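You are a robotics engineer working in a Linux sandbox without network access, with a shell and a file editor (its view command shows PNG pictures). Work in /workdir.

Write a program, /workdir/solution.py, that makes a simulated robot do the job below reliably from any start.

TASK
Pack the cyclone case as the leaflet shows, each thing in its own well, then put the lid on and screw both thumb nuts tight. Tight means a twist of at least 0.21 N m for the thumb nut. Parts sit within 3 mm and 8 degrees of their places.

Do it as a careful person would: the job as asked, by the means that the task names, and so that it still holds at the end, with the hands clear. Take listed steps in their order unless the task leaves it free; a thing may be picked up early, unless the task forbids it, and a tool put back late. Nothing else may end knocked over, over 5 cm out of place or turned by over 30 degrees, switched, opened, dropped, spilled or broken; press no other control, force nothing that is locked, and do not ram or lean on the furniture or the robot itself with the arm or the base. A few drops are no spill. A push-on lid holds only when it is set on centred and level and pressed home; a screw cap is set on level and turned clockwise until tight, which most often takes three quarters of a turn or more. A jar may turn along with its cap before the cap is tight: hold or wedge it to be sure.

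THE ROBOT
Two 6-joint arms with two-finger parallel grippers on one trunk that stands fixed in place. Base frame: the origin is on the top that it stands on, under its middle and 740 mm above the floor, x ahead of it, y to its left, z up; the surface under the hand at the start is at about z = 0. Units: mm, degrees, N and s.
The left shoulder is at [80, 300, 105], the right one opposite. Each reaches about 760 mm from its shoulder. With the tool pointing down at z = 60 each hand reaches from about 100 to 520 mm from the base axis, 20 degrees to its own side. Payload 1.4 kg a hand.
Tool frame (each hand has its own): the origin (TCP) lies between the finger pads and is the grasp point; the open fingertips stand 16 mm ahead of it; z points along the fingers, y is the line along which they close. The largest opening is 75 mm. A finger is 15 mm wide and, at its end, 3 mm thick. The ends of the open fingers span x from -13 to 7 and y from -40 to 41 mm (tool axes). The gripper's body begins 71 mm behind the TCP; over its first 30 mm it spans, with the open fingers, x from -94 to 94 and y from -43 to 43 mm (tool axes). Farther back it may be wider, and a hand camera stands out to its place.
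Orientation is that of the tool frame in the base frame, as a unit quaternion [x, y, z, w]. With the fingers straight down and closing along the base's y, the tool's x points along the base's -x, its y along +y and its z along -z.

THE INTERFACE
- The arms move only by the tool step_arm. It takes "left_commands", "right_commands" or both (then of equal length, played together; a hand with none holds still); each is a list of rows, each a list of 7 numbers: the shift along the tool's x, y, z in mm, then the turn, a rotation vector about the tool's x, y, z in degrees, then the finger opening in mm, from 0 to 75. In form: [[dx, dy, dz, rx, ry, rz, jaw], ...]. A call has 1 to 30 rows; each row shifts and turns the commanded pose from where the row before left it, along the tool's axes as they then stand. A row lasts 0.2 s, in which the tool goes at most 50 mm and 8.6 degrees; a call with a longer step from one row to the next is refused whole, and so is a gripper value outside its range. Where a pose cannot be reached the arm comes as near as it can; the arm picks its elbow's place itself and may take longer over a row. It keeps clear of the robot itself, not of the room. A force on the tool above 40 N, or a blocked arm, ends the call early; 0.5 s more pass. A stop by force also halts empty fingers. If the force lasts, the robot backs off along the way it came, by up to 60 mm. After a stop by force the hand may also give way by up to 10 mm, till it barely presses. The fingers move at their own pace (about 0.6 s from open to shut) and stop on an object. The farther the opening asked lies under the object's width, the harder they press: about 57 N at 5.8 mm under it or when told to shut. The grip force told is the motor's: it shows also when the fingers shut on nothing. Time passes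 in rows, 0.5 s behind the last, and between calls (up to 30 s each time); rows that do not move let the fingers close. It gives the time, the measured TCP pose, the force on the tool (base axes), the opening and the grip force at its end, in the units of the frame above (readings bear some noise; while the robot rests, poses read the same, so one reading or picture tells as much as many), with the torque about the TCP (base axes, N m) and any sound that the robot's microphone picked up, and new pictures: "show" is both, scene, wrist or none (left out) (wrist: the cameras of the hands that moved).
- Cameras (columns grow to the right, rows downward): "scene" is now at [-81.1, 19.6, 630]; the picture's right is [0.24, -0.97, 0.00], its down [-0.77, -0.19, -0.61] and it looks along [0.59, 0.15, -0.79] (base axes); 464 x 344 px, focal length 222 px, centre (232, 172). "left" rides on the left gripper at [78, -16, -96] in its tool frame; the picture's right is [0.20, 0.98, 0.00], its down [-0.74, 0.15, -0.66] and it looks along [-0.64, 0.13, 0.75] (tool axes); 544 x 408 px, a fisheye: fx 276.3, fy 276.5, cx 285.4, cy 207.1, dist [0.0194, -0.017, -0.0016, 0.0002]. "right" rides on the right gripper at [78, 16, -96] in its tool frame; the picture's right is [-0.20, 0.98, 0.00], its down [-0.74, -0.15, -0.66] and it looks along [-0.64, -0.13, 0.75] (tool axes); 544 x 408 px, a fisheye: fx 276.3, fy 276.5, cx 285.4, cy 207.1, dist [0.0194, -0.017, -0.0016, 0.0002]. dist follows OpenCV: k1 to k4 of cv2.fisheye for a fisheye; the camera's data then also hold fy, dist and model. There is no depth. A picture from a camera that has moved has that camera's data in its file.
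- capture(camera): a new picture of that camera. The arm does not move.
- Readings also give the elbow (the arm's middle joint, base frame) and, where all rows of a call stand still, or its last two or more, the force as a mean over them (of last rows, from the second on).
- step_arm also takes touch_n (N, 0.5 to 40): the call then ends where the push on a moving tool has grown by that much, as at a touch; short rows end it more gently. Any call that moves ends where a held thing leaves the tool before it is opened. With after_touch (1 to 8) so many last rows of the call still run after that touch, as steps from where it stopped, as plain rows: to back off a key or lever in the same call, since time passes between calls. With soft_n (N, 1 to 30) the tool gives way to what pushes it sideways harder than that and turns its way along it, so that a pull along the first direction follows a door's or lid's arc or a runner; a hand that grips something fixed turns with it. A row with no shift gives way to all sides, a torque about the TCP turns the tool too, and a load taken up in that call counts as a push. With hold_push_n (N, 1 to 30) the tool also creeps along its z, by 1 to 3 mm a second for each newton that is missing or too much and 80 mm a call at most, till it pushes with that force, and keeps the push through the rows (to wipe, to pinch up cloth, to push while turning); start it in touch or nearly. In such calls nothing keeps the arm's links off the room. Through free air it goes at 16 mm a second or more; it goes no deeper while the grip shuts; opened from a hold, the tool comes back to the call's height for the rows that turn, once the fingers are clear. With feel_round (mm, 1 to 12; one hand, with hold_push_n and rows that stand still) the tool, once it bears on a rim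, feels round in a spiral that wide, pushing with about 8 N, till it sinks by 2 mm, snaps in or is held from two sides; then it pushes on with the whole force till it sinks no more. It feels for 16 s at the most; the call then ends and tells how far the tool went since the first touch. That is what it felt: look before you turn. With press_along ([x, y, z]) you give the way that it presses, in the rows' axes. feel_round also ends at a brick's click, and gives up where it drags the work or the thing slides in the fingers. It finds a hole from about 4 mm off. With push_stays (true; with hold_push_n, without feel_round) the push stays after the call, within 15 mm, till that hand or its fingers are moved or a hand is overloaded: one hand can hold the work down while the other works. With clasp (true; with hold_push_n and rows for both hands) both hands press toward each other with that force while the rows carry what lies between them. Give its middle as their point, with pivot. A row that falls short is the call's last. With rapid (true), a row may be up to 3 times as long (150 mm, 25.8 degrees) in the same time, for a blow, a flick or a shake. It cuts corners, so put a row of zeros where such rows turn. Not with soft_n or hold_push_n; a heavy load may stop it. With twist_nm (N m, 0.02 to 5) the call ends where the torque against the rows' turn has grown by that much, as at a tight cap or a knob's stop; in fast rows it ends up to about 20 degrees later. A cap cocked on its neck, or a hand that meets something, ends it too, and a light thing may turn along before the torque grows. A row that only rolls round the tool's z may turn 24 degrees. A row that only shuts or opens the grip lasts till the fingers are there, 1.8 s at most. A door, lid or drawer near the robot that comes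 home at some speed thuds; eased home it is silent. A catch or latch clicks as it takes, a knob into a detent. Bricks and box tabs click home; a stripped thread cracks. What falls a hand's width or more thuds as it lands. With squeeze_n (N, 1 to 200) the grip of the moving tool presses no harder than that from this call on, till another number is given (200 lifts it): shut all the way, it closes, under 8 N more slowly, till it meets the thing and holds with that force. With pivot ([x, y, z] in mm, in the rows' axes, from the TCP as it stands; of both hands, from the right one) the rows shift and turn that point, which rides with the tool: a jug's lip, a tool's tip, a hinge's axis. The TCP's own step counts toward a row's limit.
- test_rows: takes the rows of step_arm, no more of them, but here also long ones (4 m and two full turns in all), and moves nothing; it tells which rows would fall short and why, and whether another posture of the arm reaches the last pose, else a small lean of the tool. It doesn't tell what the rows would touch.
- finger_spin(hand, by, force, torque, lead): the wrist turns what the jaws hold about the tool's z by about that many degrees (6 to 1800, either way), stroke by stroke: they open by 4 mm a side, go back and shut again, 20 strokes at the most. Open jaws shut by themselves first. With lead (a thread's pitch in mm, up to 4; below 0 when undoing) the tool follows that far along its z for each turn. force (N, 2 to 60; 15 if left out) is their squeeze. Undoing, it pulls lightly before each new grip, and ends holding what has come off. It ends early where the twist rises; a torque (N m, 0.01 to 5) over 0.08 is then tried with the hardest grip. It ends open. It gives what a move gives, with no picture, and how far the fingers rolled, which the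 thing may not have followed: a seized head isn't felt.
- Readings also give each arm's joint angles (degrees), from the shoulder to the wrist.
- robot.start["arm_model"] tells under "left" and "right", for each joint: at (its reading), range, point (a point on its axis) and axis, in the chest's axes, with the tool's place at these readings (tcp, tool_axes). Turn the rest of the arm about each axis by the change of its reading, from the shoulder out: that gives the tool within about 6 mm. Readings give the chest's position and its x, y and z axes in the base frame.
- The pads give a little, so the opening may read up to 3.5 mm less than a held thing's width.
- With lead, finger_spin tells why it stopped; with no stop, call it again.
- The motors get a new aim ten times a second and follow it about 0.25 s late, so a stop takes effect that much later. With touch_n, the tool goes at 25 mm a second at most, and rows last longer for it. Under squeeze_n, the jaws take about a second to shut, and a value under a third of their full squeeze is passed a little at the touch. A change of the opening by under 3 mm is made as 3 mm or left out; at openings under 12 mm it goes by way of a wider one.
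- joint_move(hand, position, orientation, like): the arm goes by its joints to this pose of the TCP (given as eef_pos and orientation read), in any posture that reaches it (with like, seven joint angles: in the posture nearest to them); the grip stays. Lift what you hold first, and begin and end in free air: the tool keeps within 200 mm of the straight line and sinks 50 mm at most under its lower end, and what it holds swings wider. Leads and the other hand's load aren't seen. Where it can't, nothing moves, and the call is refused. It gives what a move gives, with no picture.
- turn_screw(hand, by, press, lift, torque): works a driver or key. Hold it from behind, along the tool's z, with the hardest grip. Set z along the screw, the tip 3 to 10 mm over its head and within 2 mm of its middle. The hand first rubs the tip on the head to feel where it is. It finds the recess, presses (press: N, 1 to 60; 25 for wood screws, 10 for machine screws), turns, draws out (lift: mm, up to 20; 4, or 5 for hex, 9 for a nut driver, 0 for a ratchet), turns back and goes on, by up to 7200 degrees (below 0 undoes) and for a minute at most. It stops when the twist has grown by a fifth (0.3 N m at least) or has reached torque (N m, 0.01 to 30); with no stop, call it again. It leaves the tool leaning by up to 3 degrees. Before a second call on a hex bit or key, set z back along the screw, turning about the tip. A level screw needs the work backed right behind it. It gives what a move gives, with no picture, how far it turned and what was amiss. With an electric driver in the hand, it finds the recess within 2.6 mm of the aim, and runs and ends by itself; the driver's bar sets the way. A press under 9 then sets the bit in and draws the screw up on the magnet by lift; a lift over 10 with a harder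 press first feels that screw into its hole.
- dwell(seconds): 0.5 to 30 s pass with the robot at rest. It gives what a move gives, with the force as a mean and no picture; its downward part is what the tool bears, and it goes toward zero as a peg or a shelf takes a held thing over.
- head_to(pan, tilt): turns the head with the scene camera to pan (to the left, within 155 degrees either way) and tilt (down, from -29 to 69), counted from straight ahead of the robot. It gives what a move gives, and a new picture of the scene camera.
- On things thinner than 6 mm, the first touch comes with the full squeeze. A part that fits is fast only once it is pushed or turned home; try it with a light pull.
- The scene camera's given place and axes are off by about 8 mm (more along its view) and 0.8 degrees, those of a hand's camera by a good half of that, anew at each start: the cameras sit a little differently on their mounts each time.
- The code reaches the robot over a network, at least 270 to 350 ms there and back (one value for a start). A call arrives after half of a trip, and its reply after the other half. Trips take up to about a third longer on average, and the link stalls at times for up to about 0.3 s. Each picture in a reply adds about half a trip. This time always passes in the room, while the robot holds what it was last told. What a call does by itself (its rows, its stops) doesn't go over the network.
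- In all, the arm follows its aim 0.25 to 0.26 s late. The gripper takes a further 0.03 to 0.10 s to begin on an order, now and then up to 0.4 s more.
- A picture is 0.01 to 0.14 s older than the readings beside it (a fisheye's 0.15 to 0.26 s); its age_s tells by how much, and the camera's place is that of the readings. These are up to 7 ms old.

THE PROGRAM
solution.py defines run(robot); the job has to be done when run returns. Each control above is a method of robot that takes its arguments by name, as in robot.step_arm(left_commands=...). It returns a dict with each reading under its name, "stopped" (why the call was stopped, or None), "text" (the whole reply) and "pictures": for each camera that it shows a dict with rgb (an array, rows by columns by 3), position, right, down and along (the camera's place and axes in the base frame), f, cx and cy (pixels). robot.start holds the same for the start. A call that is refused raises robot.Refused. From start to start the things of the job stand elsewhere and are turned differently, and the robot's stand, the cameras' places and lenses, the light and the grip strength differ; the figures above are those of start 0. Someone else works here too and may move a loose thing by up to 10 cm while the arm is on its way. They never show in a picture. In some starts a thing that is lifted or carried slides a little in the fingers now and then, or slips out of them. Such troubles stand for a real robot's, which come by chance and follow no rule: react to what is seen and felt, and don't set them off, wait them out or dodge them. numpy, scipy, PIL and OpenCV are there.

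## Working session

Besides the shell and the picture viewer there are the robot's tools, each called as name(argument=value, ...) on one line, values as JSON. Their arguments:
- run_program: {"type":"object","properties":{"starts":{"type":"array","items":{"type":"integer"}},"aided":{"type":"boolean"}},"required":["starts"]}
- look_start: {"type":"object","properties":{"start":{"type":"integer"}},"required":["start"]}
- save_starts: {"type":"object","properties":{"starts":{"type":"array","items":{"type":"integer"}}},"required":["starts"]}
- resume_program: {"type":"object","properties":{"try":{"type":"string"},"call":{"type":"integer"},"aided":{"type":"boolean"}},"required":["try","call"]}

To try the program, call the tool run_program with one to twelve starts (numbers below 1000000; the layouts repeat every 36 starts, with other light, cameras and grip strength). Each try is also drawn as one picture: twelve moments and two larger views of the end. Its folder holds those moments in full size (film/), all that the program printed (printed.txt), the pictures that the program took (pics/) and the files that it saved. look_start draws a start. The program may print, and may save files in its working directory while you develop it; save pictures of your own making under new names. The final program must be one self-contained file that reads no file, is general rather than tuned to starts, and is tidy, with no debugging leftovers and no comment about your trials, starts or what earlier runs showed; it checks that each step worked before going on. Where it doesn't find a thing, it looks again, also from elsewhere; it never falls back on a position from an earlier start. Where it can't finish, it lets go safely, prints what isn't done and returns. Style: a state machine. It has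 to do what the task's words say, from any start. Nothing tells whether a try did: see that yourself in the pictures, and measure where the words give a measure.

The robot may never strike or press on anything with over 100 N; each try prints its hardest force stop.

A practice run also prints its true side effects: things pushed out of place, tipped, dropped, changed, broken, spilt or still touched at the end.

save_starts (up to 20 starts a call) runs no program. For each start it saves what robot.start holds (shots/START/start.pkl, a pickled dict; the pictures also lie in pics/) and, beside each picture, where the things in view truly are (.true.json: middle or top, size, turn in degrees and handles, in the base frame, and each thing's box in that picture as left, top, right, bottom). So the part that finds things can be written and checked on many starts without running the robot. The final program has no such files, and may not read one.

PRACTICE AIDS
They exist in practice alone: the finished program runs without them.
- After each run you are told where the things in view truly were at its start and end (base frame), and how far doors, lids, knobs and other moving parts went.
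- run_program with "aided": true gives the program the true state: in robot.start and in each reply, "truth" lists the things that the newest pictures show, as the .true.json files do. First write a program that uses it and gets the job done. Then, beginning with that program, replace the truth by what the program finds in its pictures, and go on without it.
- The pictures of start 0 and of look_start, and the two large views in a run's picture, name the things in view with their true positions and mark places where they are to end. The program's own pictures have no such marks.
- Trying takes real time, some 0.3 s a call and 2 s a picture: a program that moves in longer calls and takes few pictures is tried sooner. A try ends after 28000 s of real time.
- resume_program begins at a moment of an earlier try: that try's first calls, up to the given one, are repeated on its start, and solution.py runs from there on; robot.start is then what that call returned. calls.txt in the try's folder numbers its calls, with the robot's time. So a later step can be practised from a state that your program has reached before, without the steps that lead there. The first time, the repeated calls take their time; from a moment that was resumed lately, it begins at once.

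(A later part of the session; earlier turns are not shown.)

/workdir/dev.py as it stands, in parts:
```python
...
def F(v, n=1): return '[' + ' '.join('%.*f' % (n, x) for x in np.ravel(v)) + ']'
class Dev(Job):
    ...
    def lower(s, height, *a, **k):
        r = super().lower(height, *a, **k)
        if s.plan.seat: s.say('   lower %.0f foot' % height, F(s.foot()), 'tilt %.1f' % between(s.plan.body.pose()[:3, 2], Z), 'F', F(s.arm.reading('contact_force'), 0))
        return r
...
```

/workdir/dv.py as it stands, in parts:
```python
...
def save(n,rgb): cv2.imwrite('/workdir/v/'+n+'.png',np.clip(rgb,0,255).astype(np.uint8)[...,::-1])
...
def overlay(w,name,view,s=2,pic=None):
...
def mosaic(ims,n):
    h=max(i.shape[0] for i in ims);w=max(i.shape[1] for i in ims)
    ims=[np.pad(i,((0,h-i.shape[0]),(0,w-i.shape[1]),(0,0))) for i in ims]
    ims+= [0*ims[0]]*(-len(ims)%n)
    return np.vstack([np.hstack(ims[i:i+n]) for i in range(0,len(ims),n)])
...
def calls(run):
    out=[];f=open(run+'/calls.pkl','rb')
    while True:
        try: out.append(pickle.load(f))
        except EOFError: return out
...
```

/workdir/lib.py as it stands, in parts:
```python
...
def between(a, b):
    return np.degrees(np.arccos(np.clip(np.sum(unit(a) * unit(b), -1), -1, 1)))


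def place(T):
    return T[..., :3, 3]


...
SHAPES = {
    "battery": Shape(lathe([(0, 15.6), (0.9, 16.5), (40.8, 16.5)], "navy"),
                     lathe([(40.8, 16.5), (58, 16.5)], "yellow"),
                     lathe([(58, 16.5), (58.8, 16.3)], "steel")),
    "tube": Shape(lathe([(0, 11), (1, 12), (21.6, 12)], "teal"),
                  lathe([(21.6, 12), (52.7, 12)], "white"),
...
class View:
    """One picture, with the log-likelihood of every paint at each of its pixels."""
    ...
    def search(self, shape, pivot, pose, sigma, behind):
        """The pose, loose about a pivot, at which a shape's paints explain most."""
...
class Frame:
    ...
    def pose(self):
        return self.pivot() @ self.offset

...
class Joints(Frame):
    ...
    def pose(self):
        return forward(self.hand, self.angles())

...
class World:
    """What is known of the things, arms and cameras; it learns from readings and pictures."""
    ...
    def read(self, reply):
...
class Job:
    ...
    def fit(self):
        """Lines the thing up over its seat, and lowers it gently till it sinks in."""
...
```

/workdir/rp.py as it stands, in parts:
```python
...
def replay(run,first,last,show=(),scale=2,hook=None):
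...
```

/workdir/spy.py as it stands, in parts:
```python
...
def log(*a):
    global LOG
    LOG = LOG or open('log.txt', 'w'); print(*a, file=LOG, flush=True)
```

```bash
cd /workdir && sed -n '/^\[16[0-9] /,$p' runs/025_start4/log.txt | cut -c1-170 | head -110
```

```text
[160 371]    look flask loose fit 3.4 32/40 err [0.9 0.3 -0.4] tilt 0/0
[160 371] release > choose  cpu 0
[160 371] choose > approach radio left cost 5 lean 0 open 50 at [205 15 32] -> (-58, 21) cpu 2
[163 384]    look radio loose fit 2.4 67/112 err [-0.3 -1.1 1.1] tilt 0/0
[164 386]    reach [0.0 -0.2 0.2 0.9 1.2 -0.8]
[165 387]    look radio loose fit 2.5 106/157 err [-0.3 -0.9 1.1] tilt 0/0
[166 389]    reach [0.2 0.2 -0.1 0.3 0.4 -0.8]
[166 389] approach > grip  cpu 1
[167 391] grip > lift 27.5 cpu 0
[169 394]    look radio held fit 2.0 78/149 err [-0.0 0.8 1.5] tilt 0/0
[169 394] lift > carry  cpu 0
[172 405]    look radio held fit 2.9 98/141 err [0.3 0.8 1.8] tilt 0/1
[172 405] carry > fit  cpu 0
[173 407]    lower 47 foot [0.2 0.0 46.6] tilt 0.1 F [2 1 2]
[174 408]    look radio held fit 3.1 97/152 err [0.2 0.9 2.0] tilt 0/1
[175 410]    lower 45 foot [0.3 -0.5 44.5] tilt 0.1 F [3 1 -0]
[176 411]    lower 28 foot [-0.7 -0.4 26.1] tilt 0.3 F [2 -1 0]
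[176 411] fit > sink  cpu 0
[177 413]    lower 13 foot [0.4 -0.8 13.2] tilt 0.0 F [0 0 4]
[177 413] sink > release  cpu 0
[180 417]    look radio loose fit 3.5 87/108 err [3.9 1.2 8.0] tilt 4/0
[180 417] SETBACK release Setback("the radio doesn't sit in its seat")
[180 417] release > recover  cpu 0
[183 421]    look radio loose fit 3.4 90/111 err [3.7 0.9 7.8] tilt 4/0
[183 421] recover > choose  cpu 0
[183 421] choose > approach radio left cost 12 lean 4 open 42 at [367 283 51] -> (-58, 21) cpu 3
[185 427]    look radio loose fit 3.3 74/105 err [3.7 0.8 7.8] tilt 4/0
[186 429]    reach [0.2 0.1 0.0 1.4 1.0 -0.2]
[187 430]    look radio loose fit 3.4 94/134 err [2.9 0.4 6.5] tilt 3/0
[188 432]    reach [-0.1 -0.3 0.0 1.3 -0.1 1.5]
[188 432] approach > grip  cpu 1
[189 434] grip > lift 27.9 cpu 0
[191 436]    look radio held fit 3.0 99/148 err [0.2 0.3 1.2] tilt 2/0
[191 436] lift > carry  cpu 0
[193 439]    look radio held fit 2.9 108/150 err [-0.0 0.7 1.9] tilt 2/2
[193 439] carry > fit  cpu 0
[194 441]    lower 47 foot [0.9 1.1 46.0] tilt 0.2 F [1 1 0]
[195 442]    look radio held fit 3.2 97/151 err [0.4 0.2 1.7] tilt 0/1
[196 444]    lower 45 foot [0.5 -0.4 43.6] tilt 0.2 F [-0 1 -3]
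[197 445]    lower 28 foot [0.8 -0.2 27.3] tilt 0.1 F [-3 0 -0]
[197 445] fit > sink  cpu 1
[198 447]    lower 13 foot [-0.0 0.4 13.6] tilt 0.1 F [0 -0 1]
[198 447] sink > release  cpu 0
[201 451]    look radio loose fit 3.7 60/86 err [-0.3 0.5 1.3] tilt 1/0
[201 451] release > choose  cpu 0
[201 451] choose > approach torch left cost 16 lean 0 open 47 at [196 137 14] -> (56, 21) cpu 1
[203 460]    look torch loose fit 2.3 62/81 err [0.5 -0.7 -0.4] tilt 0/0
[204 462]    reach [-0.0 -0.4 0.1 0.9 -0.8 0.6]
[205 463]    look torch loose fit 2.1 53/112 err [0.2 -0.6 -0.4] tilt 0/0
[206 465]    reach [-0.2 -0.1 0.1 0.1 -0.1 0.2]
[206 465] approach > grip  cpu 1
[207 467] grip > lift 23.9 cpu 0
[209 470]    look torch held fit 1.9 71/109 err [-1.6 0.0 1.4] tilt 5/1
[209 470] lift > carry  cpu 0
[211 479]    look torch held fit 1.6 65/112 err [-1.1 -4.3 4.8] tilt 4/5
[211 479] carry > set_down  cpu 1
[213 482] set_down > release  cpu 0
[216 486]    look torch loose fit 2.1 51/80 err [0.7 -1.1 -0.2] tilt 0/22
[216 486] release > choose  cpu 0
[216 486] choose > approach torch left cost 16 lean 0 open 47 at [128 -96 15] -> (56, 21) cpu 1
[218 490]    look torch loose fit 2.0 57/80 err [0.6 -1.0 -0.2] tilt 0/22
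[219 492]    reach [0.2 -0.1 -0.0 0.5 0.8 -3.2]
[220 494]    look torch loose fit 2.0 71/111 err [0.2 -1.3 -0.2] tilt 0/22
[221 495]    reach [0.3 0.0 0.0 0.6 0.6 -2.3]
[221 495] approach > grip  cpu 1
[222 497] grip > lift 23.8 cpu 0
[224 500]    look torch held fit 1.9 45/102 err [-1.0 -1.3 2.6] tilt 1/23
[224 500] lift > carry  cpu 0
[226 507]    look torch held fit 2.4 46/97 err [0.3 -0.2 0.3] tilt 1/24
[226 507] carry > fit  cpu 0
[227 509]    lower 47 foot [0.9 -2.2 45.3] tilt 0.7 F [0 -1 2]
[228 510]    look torch held fit 2.4 51/105 err [0.2 -0.3 -0.2] tilt 0/22
[230 513]    lower 45 foot [0.5 -1.1 44.1] tilt 0.2 F [1 -0 -1]
[231 514]    lower 28 foot [-0.3 0.5 29.7] tilt 0.1 F [0 -0 1]
[231 514] fit > sink  cpu 1
[232 515]    lower 28 foot [0.0 -0.1 28.0] tilt 0.1 F [0 -0 -1]
[232 515] sink > release  cpu 0
[235 524]    look torch loose fit 2.9 28/67 err [1.8 0.4 2.9] tilt 13/25
[235 524] SETBACK release Setback("the torch doesn't sit in its seat")
[235 524] release > recover  cpu 1
[238 528]    look torch loose fit 2.7 41/73 err [2.4 0.4 4.0] tilt 14/25
[238 528] recover > choose  cpu 0
[240 532]    look 
[240 532] choose > choose  cpu 2
[242 537]    look 
[242 537] choose > choose  cpu 1
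[244 542]    look 
[244 542] choose > choose  cpu 1
[244 542] choose > finish  cpu 0
[246 548] finish > None  cpu 0
```

```bash
cd /workdir && cat > t1.py <<'E'
import sys
exec(open('rp.py').read())
_rate=View.rate
def rate(s,shape,pose,o,b):
    f=_rate(s,shape,pose,o,b)
    if shape is SHAPES[sys.argv[4]]: print('     rate',F(place(pose)),'tilt %.1f'%between(pose[:3,2],Z),'gain %.1f area %.0f sup %.0f/%d merit %.0f'%(f.gain/max(f.area,1),f.area,f.support,f.marks,f.merit))
    return f
View.rate=rate
_rev=World.review
ims=[]
def review(w,name,view,chosen):
    if any(b.kind==sys.argv[4] for b in chosen): ims.append(dv.overlay(w,name,view,2,np.uint8(view.rgb)))
    return _rev(w,name,view,chosen)
World.review=review
replay(glob.glob('runs/'+sys.argv[1])[0],int(sys.argv[2]),int(sys.argv[3]))
dv.save('o',dv.mosaic(ims[-4:],min(2,len(ims))))
E
cp t1.py rr.py; ls runs/025_start4/ck_017*; python rr.py 025_start4 177 180 radio | cut -c1-200
```

```text
runs/025_start4/ck_0172_fit.pkl
runs/025_start4/ck_0177_release.pkl
     rate [366.7 286.4 12.4] tilt 0.4 gain 3.7 area 5534 sup 58/89 merit 364
     rate [365.8 280.2 18.7] tilt 5.5 gain 3.5 area 6020 sup 82/102 merit 389
[180 417]    look radio loose fit 3.5 82/102 err [4.0 1.2 8.0] tilt 4/0
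[180 417] SETBACK release Setback("the radio doesn't sit in its seat")
[180 417] release > recover  cpu 0
```

View /workdir/v/o.png

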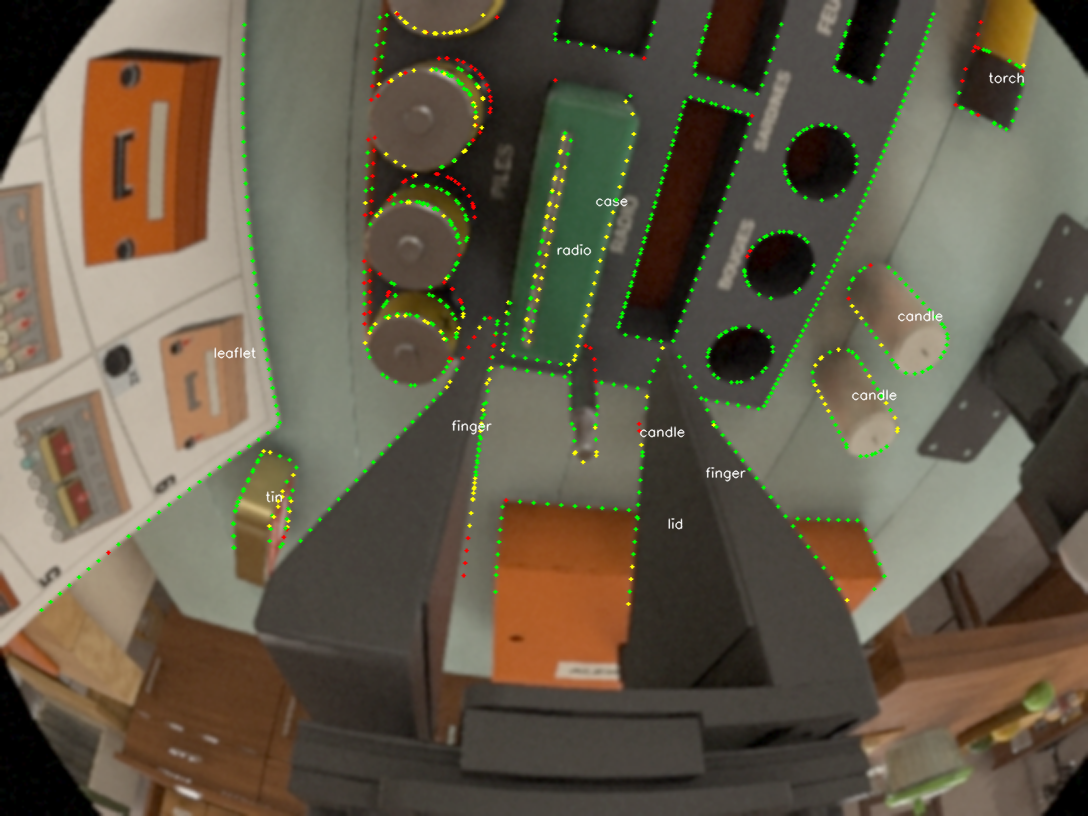

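```bash
cd /workdir && sed -n '/^\[9[0-9] /,$p' runs/025_start8/log.txt | cut -c1-150 | grep -v "reach \[" | awk 'NR<=48 || (NR>=150 && NR<=250)'
```

```text
[91 202]    look battery held fit 2.4 76/88 err [-0.4 -0.5 -0.8] tilt 1/1
[91 202] carry > fit  cpu 0
[92 204]    lower 47 foot [0.1 0.6 48.2] tilt 0.2 F [0 -1 0]
[93 204]    look battery held fit 2.5 79/92 err [0.2 -0.7 -0.5] tilt 0/0
[94 206]    lower 28 foot [-1.6 0.7 39.9] tilt 0.8 F [9 -4 6]
[95 208]    lower 47 foot [0.3 0.2 46.6] tilt 0.5 F [-11 3 -6]
[96 208]    look battery held fit 2.5 72/88 err [0.3 -0.6 -1.4] tilt 1/1
[97 210]    lower 28 foot [-1.9 1.6 38.8] tilt 1.2 F [-1 0 6]
[98 211]    lower 47 foot [-0.0 -1.2 45.4] tilt 0.3 F [-8 2 -5]
[99 212]    look battery held fit 2.6 63/83 err [-0.2 -0.6 -1.1] tilt 0/1
[100 214]    lower 28 foot [0.3 1.0 38.7] tilt 0.6 F [6 -1 7]
[102 232]    lower 47 foot [-0.3 4.2 38.9] tilt 0.8 F [-4 1 4]
[103 233]    look battery held fit 2.6 68/88 err [0.5 -0.7 -0.7] tilt 1/1
[105 236]    lower 45 foot [-1.7 4.4 40.7] tilt 0.4 F [0 1 2]
[106 237]    lower 28 foot [-1.5 4.4 39.9] tilt 1.1 F [6 -1 10]
[107 238]    lower 47 foot [-1.9 3.9 39.8] tilt 0.3 F [-8 3 -0]
[108 239]    look battery held fit 2.5 71/88 err [0.4 -0.1 -0.6] tilt 0/1
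[110 241]    lower 45 foot [-0.3 2.4 41.0] tilt 0.1 F [0 -0 -2]
[111 243]    lower 28 foot [-1.0 2.1 39.6] tilt 1.1 F [5 -2 9]
[112 244]    lower 47 foot [-0.4 1.9 40.1] tilt 0.1 F [-8 3 -3]
[113 245]    look battery held fit 2.5 75/88 err [0.0 -0.8 -0.5] tilt 0/0
[115 247]    lower 45 foot [-0.3 2.3 41.0] tilt 0.0 F [1 1 -1]
[116 248]    lower 28 foot [-0.7 2.0 39.8] tilt 0.9 F [6 -2 6]
[117 265] SETBACK fit Setback("the battery doesn't go into its seat")
[117 265] fit > recover  cpu 3
[120 269]    look battery held fit 2.5 75/89 err [0.6 -0.3 -1.2] tilt 2/2
[120 269] recover > carry  cpu 0
[122 272]    look battery held fit 2.7 75/87 err [0.5 -0.7 -0.8] tilt 0/0
[122 272] carry > fit  cpu 0
[123 274]    lower 47 foot [0.2 -2.2 43.0] tilt 0.7 F [-6 3 -3]
[124 275]    look battery held fit 3.2 77/88 err [0.3 -0.1 -1.0] tilt 1/0
[126 278]    lower 45 foot [-1.9 0.4 44.1] tilt 0.2 F [-6 2 -5]
[127 279]    lower 28 foot [-1.7 1.6 39.7] tilt 0.8 F [3 -1 3]
[128 280]    lower 47 foot [-0.3 -0.7 45.4] tilt 0.3 F [2 -1 -1]
[129 281]    look battery held fit 3.1 75/87 err [1.0 0.0 -1.5] tilt 0/1
[130 283]    lower 28 foot [-0.7 1.9 39.6] tilt 0.8 F [7 -3 6]
[131 284]    lower 47 foot [0.5 -0.1 43.9] tilt 0.1 F [-9 2 -5]
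[132 285]    look battery held fit 3.0 71/87 err [0.7 -0.9 -1.5] tilt 0/0
[133 287]    lower 28 foot [-0.4 1.8 39.4] tilt 0.9 F [6 -2 5]
[135 305]    lower 47 foot [-0.5 5.2 39.2] tilt 1.8 F [-12 5 -2]
[136 306]    look battery held fit 3.0 72/90 err [0.5 -0.6 -0.9] tilt 2/2
[138 309]    lower 45 foot [2.0 3.2 41.5] tilt 0.7 F [-7 3 -5]
[139 310]    lower 28 foot [2.3 5.0 39.8] tilt 1.2 F [5 -2 7]
[140 311]    lower 47 foot [1.8 4.3 40.1] tilt 0.8 F [-2 1 -2]
[141 312]    look battery held fit 2.8 69/90 err [0.9 -0.1 -1.7] tilt 1/1
[143 315]    lower 45 foot [3.1 0.2 41.4] tilt 0.7 F [4 -1 -1]
[144 316]    lower 28 foot [2.6 0.6 39.8] tilt 0.7 F [9 -3 6]
[145 317]    lower 47 foot [3.1 0.5 39.5] tilt 0.7 F [-11 5 -4]
[256 544]    look radio loose fit 3.4 72/99 err [-2.7 -1.5 4.0] tilt 15/18
[256 544] recover > choose  cpu 0
[256 544] choose > survey  cpu 0
[258 548]    look  +torch[232 174 14]
[258 548] survey > survey  cpu 1
[260 553]    look 
[260 553] survey > survey  cpu 0
[260 553] survey > choose  cpu 0
[260 553] choose > approach torch left cost 16 lean 0 open 47 at [232 174 14] -> (56, 21) cpu 3
[262 562]    look torch loose fit 2.4 59/65 err [-0.2 0.1 -0.5] tilt 0/0
[264 565]    look torch loose fit 2.3 67/89 err [-0.2 0.2 -0.5] tilt 0/0
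[265 567] approach > grip  cpu 1
[266 569] grip > lift 23.9 cpu 0
[268 572]    look torch held fit 2.2 45/75 err [0.3 -0.2 0.4] tilt 1/1
[268 572] lift > carry  cpu 0
[270 576]    look torch held fit 2.1 64/75 err [0.6 -0.5 1.7] tilt 0/0
[270 576] carry > set_down  cpu 0
[272 579] set_down > release  cpu 0
[275 584]    look torch loose fit 2.7 58/64 err [0.6 -0.2 -0.4] tilt 0/0
[275 584] release > choose  cpu 0
[275 584] choose > approach torch left cost 16 lean 0 open 47 at [120 -99 15] -> (56, 21) cpu 2
[277 588]    look torch loose fit 2.5 53/67 err [0.7 -0.1 -0.4] tilt 0/0
[279 592]    look torch loose fit 2.7 73/88 err [0.8 -0.0 -0.4] tilt 0/0
[280 593] approach > grip  cpu 1
[281 595] grip > lift 23.9 cpu 0
[283 598]    look torch held fit 2.2 63/74 err [0.6 0.1 1.0] tilt 1/0
[283 598] lift > carry  cpu 0
[285 601]    look torch held fit 2.2 63/74 err [1.1 0.2 0.9] tilt 0/1
[285 601] carry > set_down  cpu 0
[287 604] set_down > release  cpu 0
[290 609]    look torch loose fit 2.7 53/63 err [1.1 0.4 -0.4] tilt 0/0
[290 609] release > choose  cpu 0
[290 609] choose > approach torch left cost 16 lean 0 open 47 at [120 -100 15] -> (56, 21) cpu 2
[292 613]    look torch loose fit 2.6 55/67 err [1.1 0.4 -0.4] tilt 0/0
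[294 616]    look torch loose fit 2.5 61/86 err [1.2 0.4 -0.4] tilt 0/0
[295 618] approach > grip  cpu 1
[296 620] grip > lift 23.9 cpu 0
[298 623]    look torch held fit 2.1 64/75 err [0.6 -0.4 1.2] tilt 1/0
[298 623] lift > carry  cpu 0
[300 626]    look torch held fit 2.2 65/76 err [1.0 0.6 1.3] tilt 1/0
[300 626] carry > set_down  cpu 0
[302 629] set_down > release  cpu 0
[305 633]    look torch loose fit 2.6 51/65 err [0.6 0.6 -0.4] tilt 0/0
[305 633] release > choose  cpu 0
[305 633] choose > approach torch left cost 16 lean 0 open 47 at [121 -99 15] -> (56, 21) cpu 2
[307 638]    look torch loose fit 2.7 62/68 err [0.6 0.4 -0.4] tilt 0/0
[309 641]    look torch loose fit 2.7 75/86 err [0.7 0.4 -0.3] tilt 0/0
[310 643] approach > grip  cpu 1
[311 645] grip > lift 23.9 cpu 0
[313 648]    look torch held fit 2.1 63/74 err [1.1 -0.9 1.3] tilt 1/1
[313 648] lift > carry  cpu 0
[315 650]    look torch held fit 2.2 64/77 err [0.3 0.8 1.1] tilt 0/1
[315 650] carry > set_down  cpu 0
[317 654] set_down > release  cpu 0
[320 658]    look torch loose fit 2.6 57/70 err [1.2 0.4 -0.4] tilt 0/0
[320 658] release > choose  cpu 0
[320 658] choose > approach torch left cost 16 lean 0 open 47 at [121 -100 15] -> (56, 21) cpu 2
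[322 663]    look torch loose fit 2.5 55/69 err [1.3 0.4 -0.4] tilt 0/0
[324 666]    look torch loose fit 2.5 66/88 err [1.3 0.4 -0.3] tilt 0/0
[325 668] approach > grip  cpu 1
[326 670] grip > lift 23.9 cpu 0
[328 673]    look torch held fit 2.2 64/75 err [0.5 -0.2 1.9] tilt 1/0
[328 673] lift > carry  cpu 0
[330 676]    look torch held fit 2.2 63/76 err [1.2 0.3 2.0] tilt 0/0
[330 676] carry > set_down  cpu 0
[332 679] set_down > release  cpu 0
[335 683]    look torch loose fit 2.5 55/69 err [1.5 0.6 -0.3] tilt 0/0
[335 683] release > choose  cpu 0
[335 683] choose > approach torch left cost 16 lean 0 open 47 at [121 -100 15] -> (56, 21) cpu 2
[337 688]    look torch loose fit 2.6 56/66 err [1.5 0.4 -0.3] tilt 0/0
[339 691]    look torch loose fit 2.7 69/88 err [1.6 0.2 -0.3] tilt 0/0
[340 693] approach > grip  cpu 1
[341 695] grip > lift 23.9 cpu 0
[343 697]    look torch held fit 2.2 65/78 err [1.1 -0.5 1.4] tilt 1/1
[343 697] lift > carry  cpu 0
[345 700]    look torch held fit 2.2 62/75 err [1.0 1.2 1.7] tilt 0/0
[345 700] carry > set_down  cpu 0
[347 704] set_down > release  cpu 0
[350 708]    look torch loose fit 2.5 55/68 err [1.5 0.7 -0.3] tilt 0/0
[350 708] release > choose  cpu 0
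[350 708] choose > approach torch left cost 16 lean 0 open 47 at [121 -100 15] -> (56, 21) cpu 2
[352 713]    look torch loose fit 2.5 53/67 err [1.5 0.6 -0.3] tilt 0/0
[354 716]    look torch loose fit 2.6 64/89 err [1.6 0.7 -0.2] tilt 0/0
[355 718] approach > grip  cpu 1
[356 720] grip > lift 23.9 cpu 0
[358 723]    look torch held fit 2.1 63/77 err [1.5 -0.0 0.8] tilt 1/0
[358 723] lift > carry  cpu 0
[360 726]    look torch held fit 2.1 62/75 err [0.8 0.2 1.6] tilt 0/0
[360 726] carry > set_down  cpu 0
[362 729] set_down > release  cpu 0
[365 733]    look torch loose fit 2.5 50/66 err [1.7 0.8 -0.3] tilt 0/0
[365 733] release > choose  cpu 0
[365 733] choose > approach torch left cost 16 lean 0 open 47 at [120 -99 15] -> (56, 21) cpu 2
[367 738]    look torch loose fit 2.7 56/64 err [1.6 0.8 -0.3] tilt 0/0
[369 741]    look torch loose fit 2.7 62/85 err [1.6 0.6 -0.2] tilt 0/0
[370 743] approach > grip  cpu 1
[371 745] grip > lift 23.9 cpu 0
[373 748]    look torch held fit 2.0 61/74 err [0.8 -0.4 1.4] tilt 1/1
[373 748] lift > carry  cpu 0
[375 750]    look torch held fit 2.1 63/76 err [0.0 0.7 1.7] tilt 0/1
[375 750] carry > set_down  cpu 1
```

```bash
cd /workdir && sed -n '/^\[22[5-9] /,/^\[256 /p' runs/025_start8/log.txt | cut -c1-150 | grep -v "reach \[" | head -50; python - <<'E'
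import dv
C=dv.calls('runs/025_start8')
for i in (101,117): print(C[i][2]['text'].split('head pan')[1][:600])
E
sed -n '/^\[18[0-9] /,/^\[236 /p' runs/025_start10/log.txt | cut -c1-150 | grep -v "reach \[" | head -75
```

```text
[225 482]    look tube held fit 2.6 40/52 err [0.5 -0.3 -0.1] tilt 0/0
[226 484]    lower 28 foot [0.0 -0.9 27.0] tilt 0.2 F [2 -2 2]
[226 484] fit > sink  cpu 0
[227 485]    lower 13 foot [0.1 -0.9 12.1] tilt 0.3 F [1 1 1]
[227 485] sink > release  cpu 0
[230 489]    look tube loose fit 3.6 30/33 err [0.2 0.5 0.2] tilt 1/0
[230 489] release > choose  cpu 0
[230 489] choose > approach radio left cost 5 lean 0 open 50 at [131 59 32] -> (-58, 21) cpu 2
[232 497]    look radio loose fit 3.0 91/106 err [0.5 -0.1 1.2] tilt 0/0
[234 500]    look radio loose fit 2.7 131/154 err [0.6 0.2 1.3] tilt 0/0
[235 502] approach > grip  cpu 1
[236 504] grip > lift 27.6 cpu 0
[238 506]    look radio held fit 2.0 114/160 err [0.5 0.3 1.4] tilt 0/1
[238 506] lift > carry  cpu 0
[240 511]    look radio held fit 2.8 76/125 err [1.3 -0.2 3.5] tilt 7/3
[240 511] carry > fit  cpu 0
[241 513]    lower 47 foot [0.6 0.5 47.2] tilt 0.2 F [-5 1 0]
[242 514]    look radio held fit 3.0 73/117 err [1.3 -0.1 2.6] tilt 0/6 -torch
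[243 516]    lower 28 foot [0.2 0.7 45.1] tilt 1.3 F [-4 0 5]
[244 517]    lower 47 foot [0.0 -1.6 45.1] tilt 0.3 F [-10 3 -5]
[245 518]    look radio held fit 2.9 75/116 err [0.9 -0.0 2.5] tilt 0/6
[246 520]    lower 28 foot [0.2 1.0 35.4] tilt 0.4 F [7 -3 7]
[246 520] fit > sink  cpu 1
[247 521]    lower 13 foot [-3.6 1.3 29.5] tilt 1.4 F [4 -1 10]
[250 536] sink > release  cpu 0
[253 541]    look radio loose fit 3.6 62/85 err [-3.3 -1.9 4.8] tilt 14/18
[253 541] SETBACK release Setback("the radio doesn't sit in its seat")
[253 541] release > recover  cpu 0
[256 544]    look radio loose fit 3.4 72/99 err [-2.7 -1.5 4.0] tilt 15/18
, tilt: [6.9, 62.1]
, tilt: [6.9, 62.1]
[180 392]    look radio held fit 2.8 99/137 err [-0.5 -0.0 1.8] tilt 1/1
[181 393]    lower 45 foot [-0.3 0.5 44.3] tilt 0.0 F [4 -3 -1]
[182 394]    lower 28 foot [-1.5 1.6 39.8] tilt 1.1 F [5 -3 7]
[183 396]    lower 47 foot [0.0 -0.8 45.3] tilt 0.2 F [-7 2 -4]
[184 396]    look radio held fit 2.9 100/140 err [0.4 0.4 1.6] tilt 0/1
[185 398]    lower 28 foot [-1.5 2.2 39.5] tilt 0.9 F [5 -3 9]
[187 416]    lower 47 foot [-2.2 3.9 40.8] tilt 0.7 F [-4 1 -1]
[188 417]    look radio held fit 3.0 98/137 err [0.3 0.4 1.7] tilt 1/2
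[190 420]    lower 45 foot [-1.2 3.7 41.2] tilt 0.3 F [7 -4 5]
[191 421]    lower 28 foot [-1.4 3.8 39.8] tilt 1.1 F [2 -2 9]
[192 422]    lower 47 foot [-1.3 3.6 40.2] tilt 0.2 F [-8 2 -2]
[193 423]    look radio held fit 2.9 99/137 err [-0.3 0.2 1.6] tilt 0/1
[195 425]    lower 45 foot [-1.3 3.4 41.2] tilt 0.2 F [1 -2 -0]
[196 426]    lower 28 foot [-1.4 4.2 40.0] tilt 1.5 F [3 -2 7]
[197 428]    lower 47 foot [-1.2 3.5 40.2] tilt 0.2 F [-8 3 -4]
[198 428]    look radio held fit 2.9 98/136 err [-0.3 -0.0 1.6] tilt 0/1
[200 431]    lower 45 foot [-0.9 2.4 41.0] tilt 0.1 F [3 -3 0]
[201 432]    lower 28 foot [-1.6 2.8 39.9] tilt 1.2 F [6 -4 8]
[202 449] SETBACK fit Setback("the radio doesn't go into its seat")
[202 449] fit > recover  cpu 3
[205 453]    look radio held fit 3.0 99/143 err [-0.2 0.2 1.7] tilt 3/4
[205 453] recover > carry  cpu 0
[207 455]    look radio held fit 3.1 102/144 err [0.2 0.2 1.6] tilt 3/4
[207 455] carry > fit  cpu 0
[208 457]    lower 47 foot [-1.7 -1.1 46.8] tilt 0.4 F [1 -1 1]
[209 458]    look radio held fit 2.8 88/125 err [0.0 -0.3 1.3] tilt 0/1
[210 460]    lower 28 foot [-1.5 1.1 40.3] tilt 1.0 F [4 -1 7]
[211 461]    lower 47 foot [0.2 -0.7 44.7] tilt 0.3 F [-1 1 -2]
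[212 462]    look radio held fit 2.9 102/140 err [0.4 -0.3 1.9] tilt 0/1
[213 464]    lower 28 foot [-3.1 2.6 39.8] tilt 1.1 F [3 -2 9]
[214 465]    lower 47 foot [-0.3 0.9 49.4] tilt 0.5 F [-8 4 -4]
[215 466]    look radio held fit 2.9 103/143 err [0.4 0.0 1.9] tilt 1/1
[217 468]    lower 45 foot [0.3 -1.7 45.1] tilt 0.4 F [-3 1 -3]
[218 469]    lower 28 foot [-2.1 1.1 39.9] tilt 1.0 F [4 -1 7]
[220 487]    lower 47 foot [-1.7 0.2 40.4] tilt 0.2 F [-6 2 -3]
[221 488]    look radio held fit 2.8 100/140 err [0.3 -0.2 1.6] tilt 0/1
[223 491]    lower 45 foot [0.2 -3.5 43.5] tilt 0.9 F [2 -1 -0]
[224 492]    lower 28 foot [-2.7 -1.5 40.8] tilt 0.8 F [6 -3 9]
[225 493]    lower 47 foot [0.1 -4.7 40.7] tilt 1.2 F [-6 2 -4]
[226 494]    look radio held fit 3.0 100/137 err [0.4 -0.3 2.0] tilt 1/0
[228 497]    lower 45 foot [-0.7 -2.6 43.4] tilt 0.6 F [4 -1 0]
[229 498]    lower 28 foot [-1.3 -2.0 40.5] tilt 0.6 F [5 -3 10]
[230 499]    lower 47 foot [-1.0 -4.3 43.5] tilt 0.6 F [-8 4 -5]
[231 500]    look radio held fit 2.9 101/142 err [0.1 -0.5 1.7] tilt 1/1
[232 502]    lower 45 foot [-0.4 0.3 45.1] tilt 0.1 F [0 -0 -1]
[233 503]    lower 28 foot [-2.2 1.6 39.7] tilt 1.0 F [6 -2 8]
[234 520] SETBACK fit Setback("the radio doesn't go into its seat")
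[234 520] fit > recover  cpu 2
[237 524]    look radio held fit 2.9 98/145 err [-0.0 0.3 2.3] tilt 2/3
[237 524] recover > carry  cpu 0
[239 531]    look radio held fit 2.0 111/155 err [-0.2 -0.2 1.3] tilt 4/4
[239 531] carry > set_down  cpu 0
[241 535] set_down > release  cpu 0
[244 538]    look radio loose fit 2.8 83/117 err [0.2 0.1 1.0] tilt 0/0
[244 538] release > choose  cpu 0
[244 538] choose > approach radio left cost 17 lean 0 open 50 at [123 -98 32] -> (-58, 21) cpu 3
[246 544]    look radio loose fit 2.9 82/107 err [0.3 0.0 1.0] tilt 0/0
[248 547]    look radio loose fit 2.5 136/166 err [0.3 -0.1 1.0] tilt 0/0
[249 549] approach > grip  cpu 1
[250 550] grip > lift 27.5 cpu 0
[252 553]    look radio held fit 2.0 120/177 err [0.1 -0.7 1.5] tilt 1/2
[252 553] lift > carry  cpu 0
[254 560]    look radio held fit 3.0 108/168 err [-0.2 -0.1 2.6] tilt 4/4
[254 560] carry > fit  cpu 0
[255 562]    lower 47 foot [0.0 0.1 45.7] tilt 0.2 F [3 -3 1]
[256 563]    look radio held fit 2.9 93/145 err [0.1 -0.2 2.4] tilt 0/1
[257 565]    lower 28 foot [-0.9 2.2 40.2] tilt 1.2 F [1 -0 4]
[258 566]    lower 47 foot [0.1 -0.5 45.1] tilt 0.2 F [-8 4 -4]
[259 567]    look radio held fit 2.8 88/139 err [-0.2 0.3 2.0] tilt 0/1
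[260 569]    lower 28 foot [-1.5 2.7 39.4] tilt 1.0 F [4 -2 8]
[261 570]    lower 47 foot [0.2 -0.5 46.1] tilt 0.0 F [-6 2 -4]
[262 571]    look radio held fit 2.8 92/133 err [-0.3 0.1 1.5] tilt 0/1
[263 573]    lower 28 foot [-1.6 2.5 39.9] tilt 0.9 F [1 1 7]
[265 591]    lower 47 foot [-2.4 3.8 40.6] tilt 0.6 F [-6 3 1]
[266 592]    look radio held fit 2.9 106/149 err [0.1 0.5 1.9] tilt 1/2
```

```bash
cd /workdir && cat > st.py <<'E'
import re,glob,sys,numpy as np,collections
np.set_printoptions(precision=2,suppress=True,linewidth=200)
R=[];per=collections.defaultdict(list)
for f in sorted(glob.glob('runs/%s_*/log.txt'%sys.argv[1])):
    kind=None;n=0;pre=err=None
    for l in open(f):
        m=re.search(r'look (\w+) held fit.*?err \[(.*?)\]',l)
        if m: kind=m[1];err=np.array(m[2].split(),float)
        m=re.search(r'lower (\d+) foot \[(.*?)\]',l)
        if m:
            h=int(m[1]);ft=np.array(m[2].split(),float)
            if h in(45,47): pre=ft
            elif h==28 and pre is not None: n+=1;R.append((kind,f[5:16],n,*pre,*ft,*err[:2]));pre=None
        if 'fit > ' in l and n: per[kind].append(n if 'recover' not in l else -n);n=0
for k,v in per.items(): print(k,v)
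A=np.array([r[2:] for r in R],float);ok=A[:,6]<36
print('first pecks',(A[:,0]==1).sum(),'ok',ok[A[:,0]==1].mean())
print('err sd',A[A[:,0]==1,7:9].std(0),'mean',A[A[:,0]==1,7:9].mean(0))
for k in per:
    i=np.array([r[0]==k for r in R])&(A[:,0]==1);print(k,'err mean',A[i,7:9].mean(0),'sd',A[i,7:9].std(0))
t=np.hypot(*(A[:,1:3]-A[:,7:9]).T)
for lo,hi in((0,.6),(.6,1),(1,1.5),(1.5,2),(2,9)): i=(t>=lo)&(t<hi);print(lo,hi,i.sum(),ok[i].mean().round(2))
E
python st.py 025
```

```text
battery [1, 1, 1, 1, 1, 1, 1, 1, 1, 1, 1, 1, 1, 1, 1, 1, 1, 1, 6, 1, 1, 2, 1, 1, 2, 2, -6, -6, 1, 1, 1, 2, 1]
tube [1, 1, 1, 1, 1, 2, 1]
flask [1, 1, 1, 1, 4, 1, 1]
radio [-6, -6, -6, -6, 5, 1, 1, 1, 1, 1, 4, 2]
torch [1, 1, 1, 1, 1, 1]
tin [1, 1, 6, 1, 3, 1, 1, 2]
candle [1, 5, 2, 1, 1, 1, 1, 1, 6, 1, 1, 6]
bandage [1, 1, 1, 3]
matchbox [3, 2, 3, 1]
first pecks 93 ok 0.7096774193548387
err sd [0.65 0.43] mean [ 0.24 -0.01]
battery err mean [0.04 0.08] sd [0.43 0.38]
tube err mean [ 0.27 -0.1 ] sd [0.76 0.19]
flask err mean [0.29 0.  ] sd [0.24 0.33]
radio err mean [0.19 0.16] sd [0.53 0.39]
torch err mean [0.25 0.07] sd [0.22 0.3 ]
tin err mean [ 0.21 -0.04] sd [0.63 0.47]
candle err mean [ 0.9  -0.22] sd [1.09 0.56]
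bandage err mean [ 0.23 -0.17] sd [0.31 0.29]
matchbox err mean [-0.08 -0.45] sd [0.26 0.56]
0 0.6 28 0.57
0.6 1 32 0.41
1 1.5 40 0.65
1.5 2 33 0.67
2 9 40 0.2
```

```bash
cd /workdir && python rr.py 025_start8 238 246 radio | cut -c1-200
```

```text
     rate [460.9 154.7 95.7] tilt 2.3 gain 2.7 area 11386 sup 88/160 merit 537
     rate [461.4 155.9 98.1] tilt 2.9 gain 2.6 area 11712 sup 92/147 merit 542
     rate [463.0 157.1 98.5] tilt 8.8 gain 2.7 area 11667 sup 77/121 merit 551
[240 511]    look radio held fit 2.7 88/160 err [0.5 -0.0 1.3] tilt 3/3
[240 511] carry > fit  cpu 1
[241 513]    lower 47 foot [3.3 0.5 45.1] tilt 5.9 F [-5 1 0]
     rate [458.3 153.6 45.2] tilt 6.0 gain 2.9 area 11423 sup 95/157 merit 578
     rate [458.9 154.9 46.3] tilt 4.2 gain 2.9 area 11587 sup 97/154 merit 591
     rate [470.2 165.9 49.8] tilt 13.6 gain 2.6 area 12597 sup 28/100 merit 538
[242 514]    look radio held fit 2.9 95/157 err [0.5 -0.2 0.8] tilt 6/6 -torch
[244 517]    lower 45 foot [2.0 -1.7 45.3] tilt 5.6 F [-10 3 -5]
[244 517]    lower 28 foot [2.0 -1.7 45.3] tilt 5.6 F [-10 3 -5]
[244 517]    lower 47 foot [2.3 -1.7 43.1] tilt 5.7 F [-10 3 -5]
     rate [457.4 155.0 43.6] tilt 5.7 gain 2.8 area 11404 sup 90/146 merit 568
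     rate [457.3 155.8 43.7] tilt 5.2 gain 2.9 area 11661 sup 106/156 merit 614
     rate [458.7 156.6 45.1] tilt 1.5 gain 2.9 area 11558 sup 94/142 merit 593
[245 518]    look radio held fit 2.9 106/156 err [-0.1 -0.2 1.0] tilt 5/6
```

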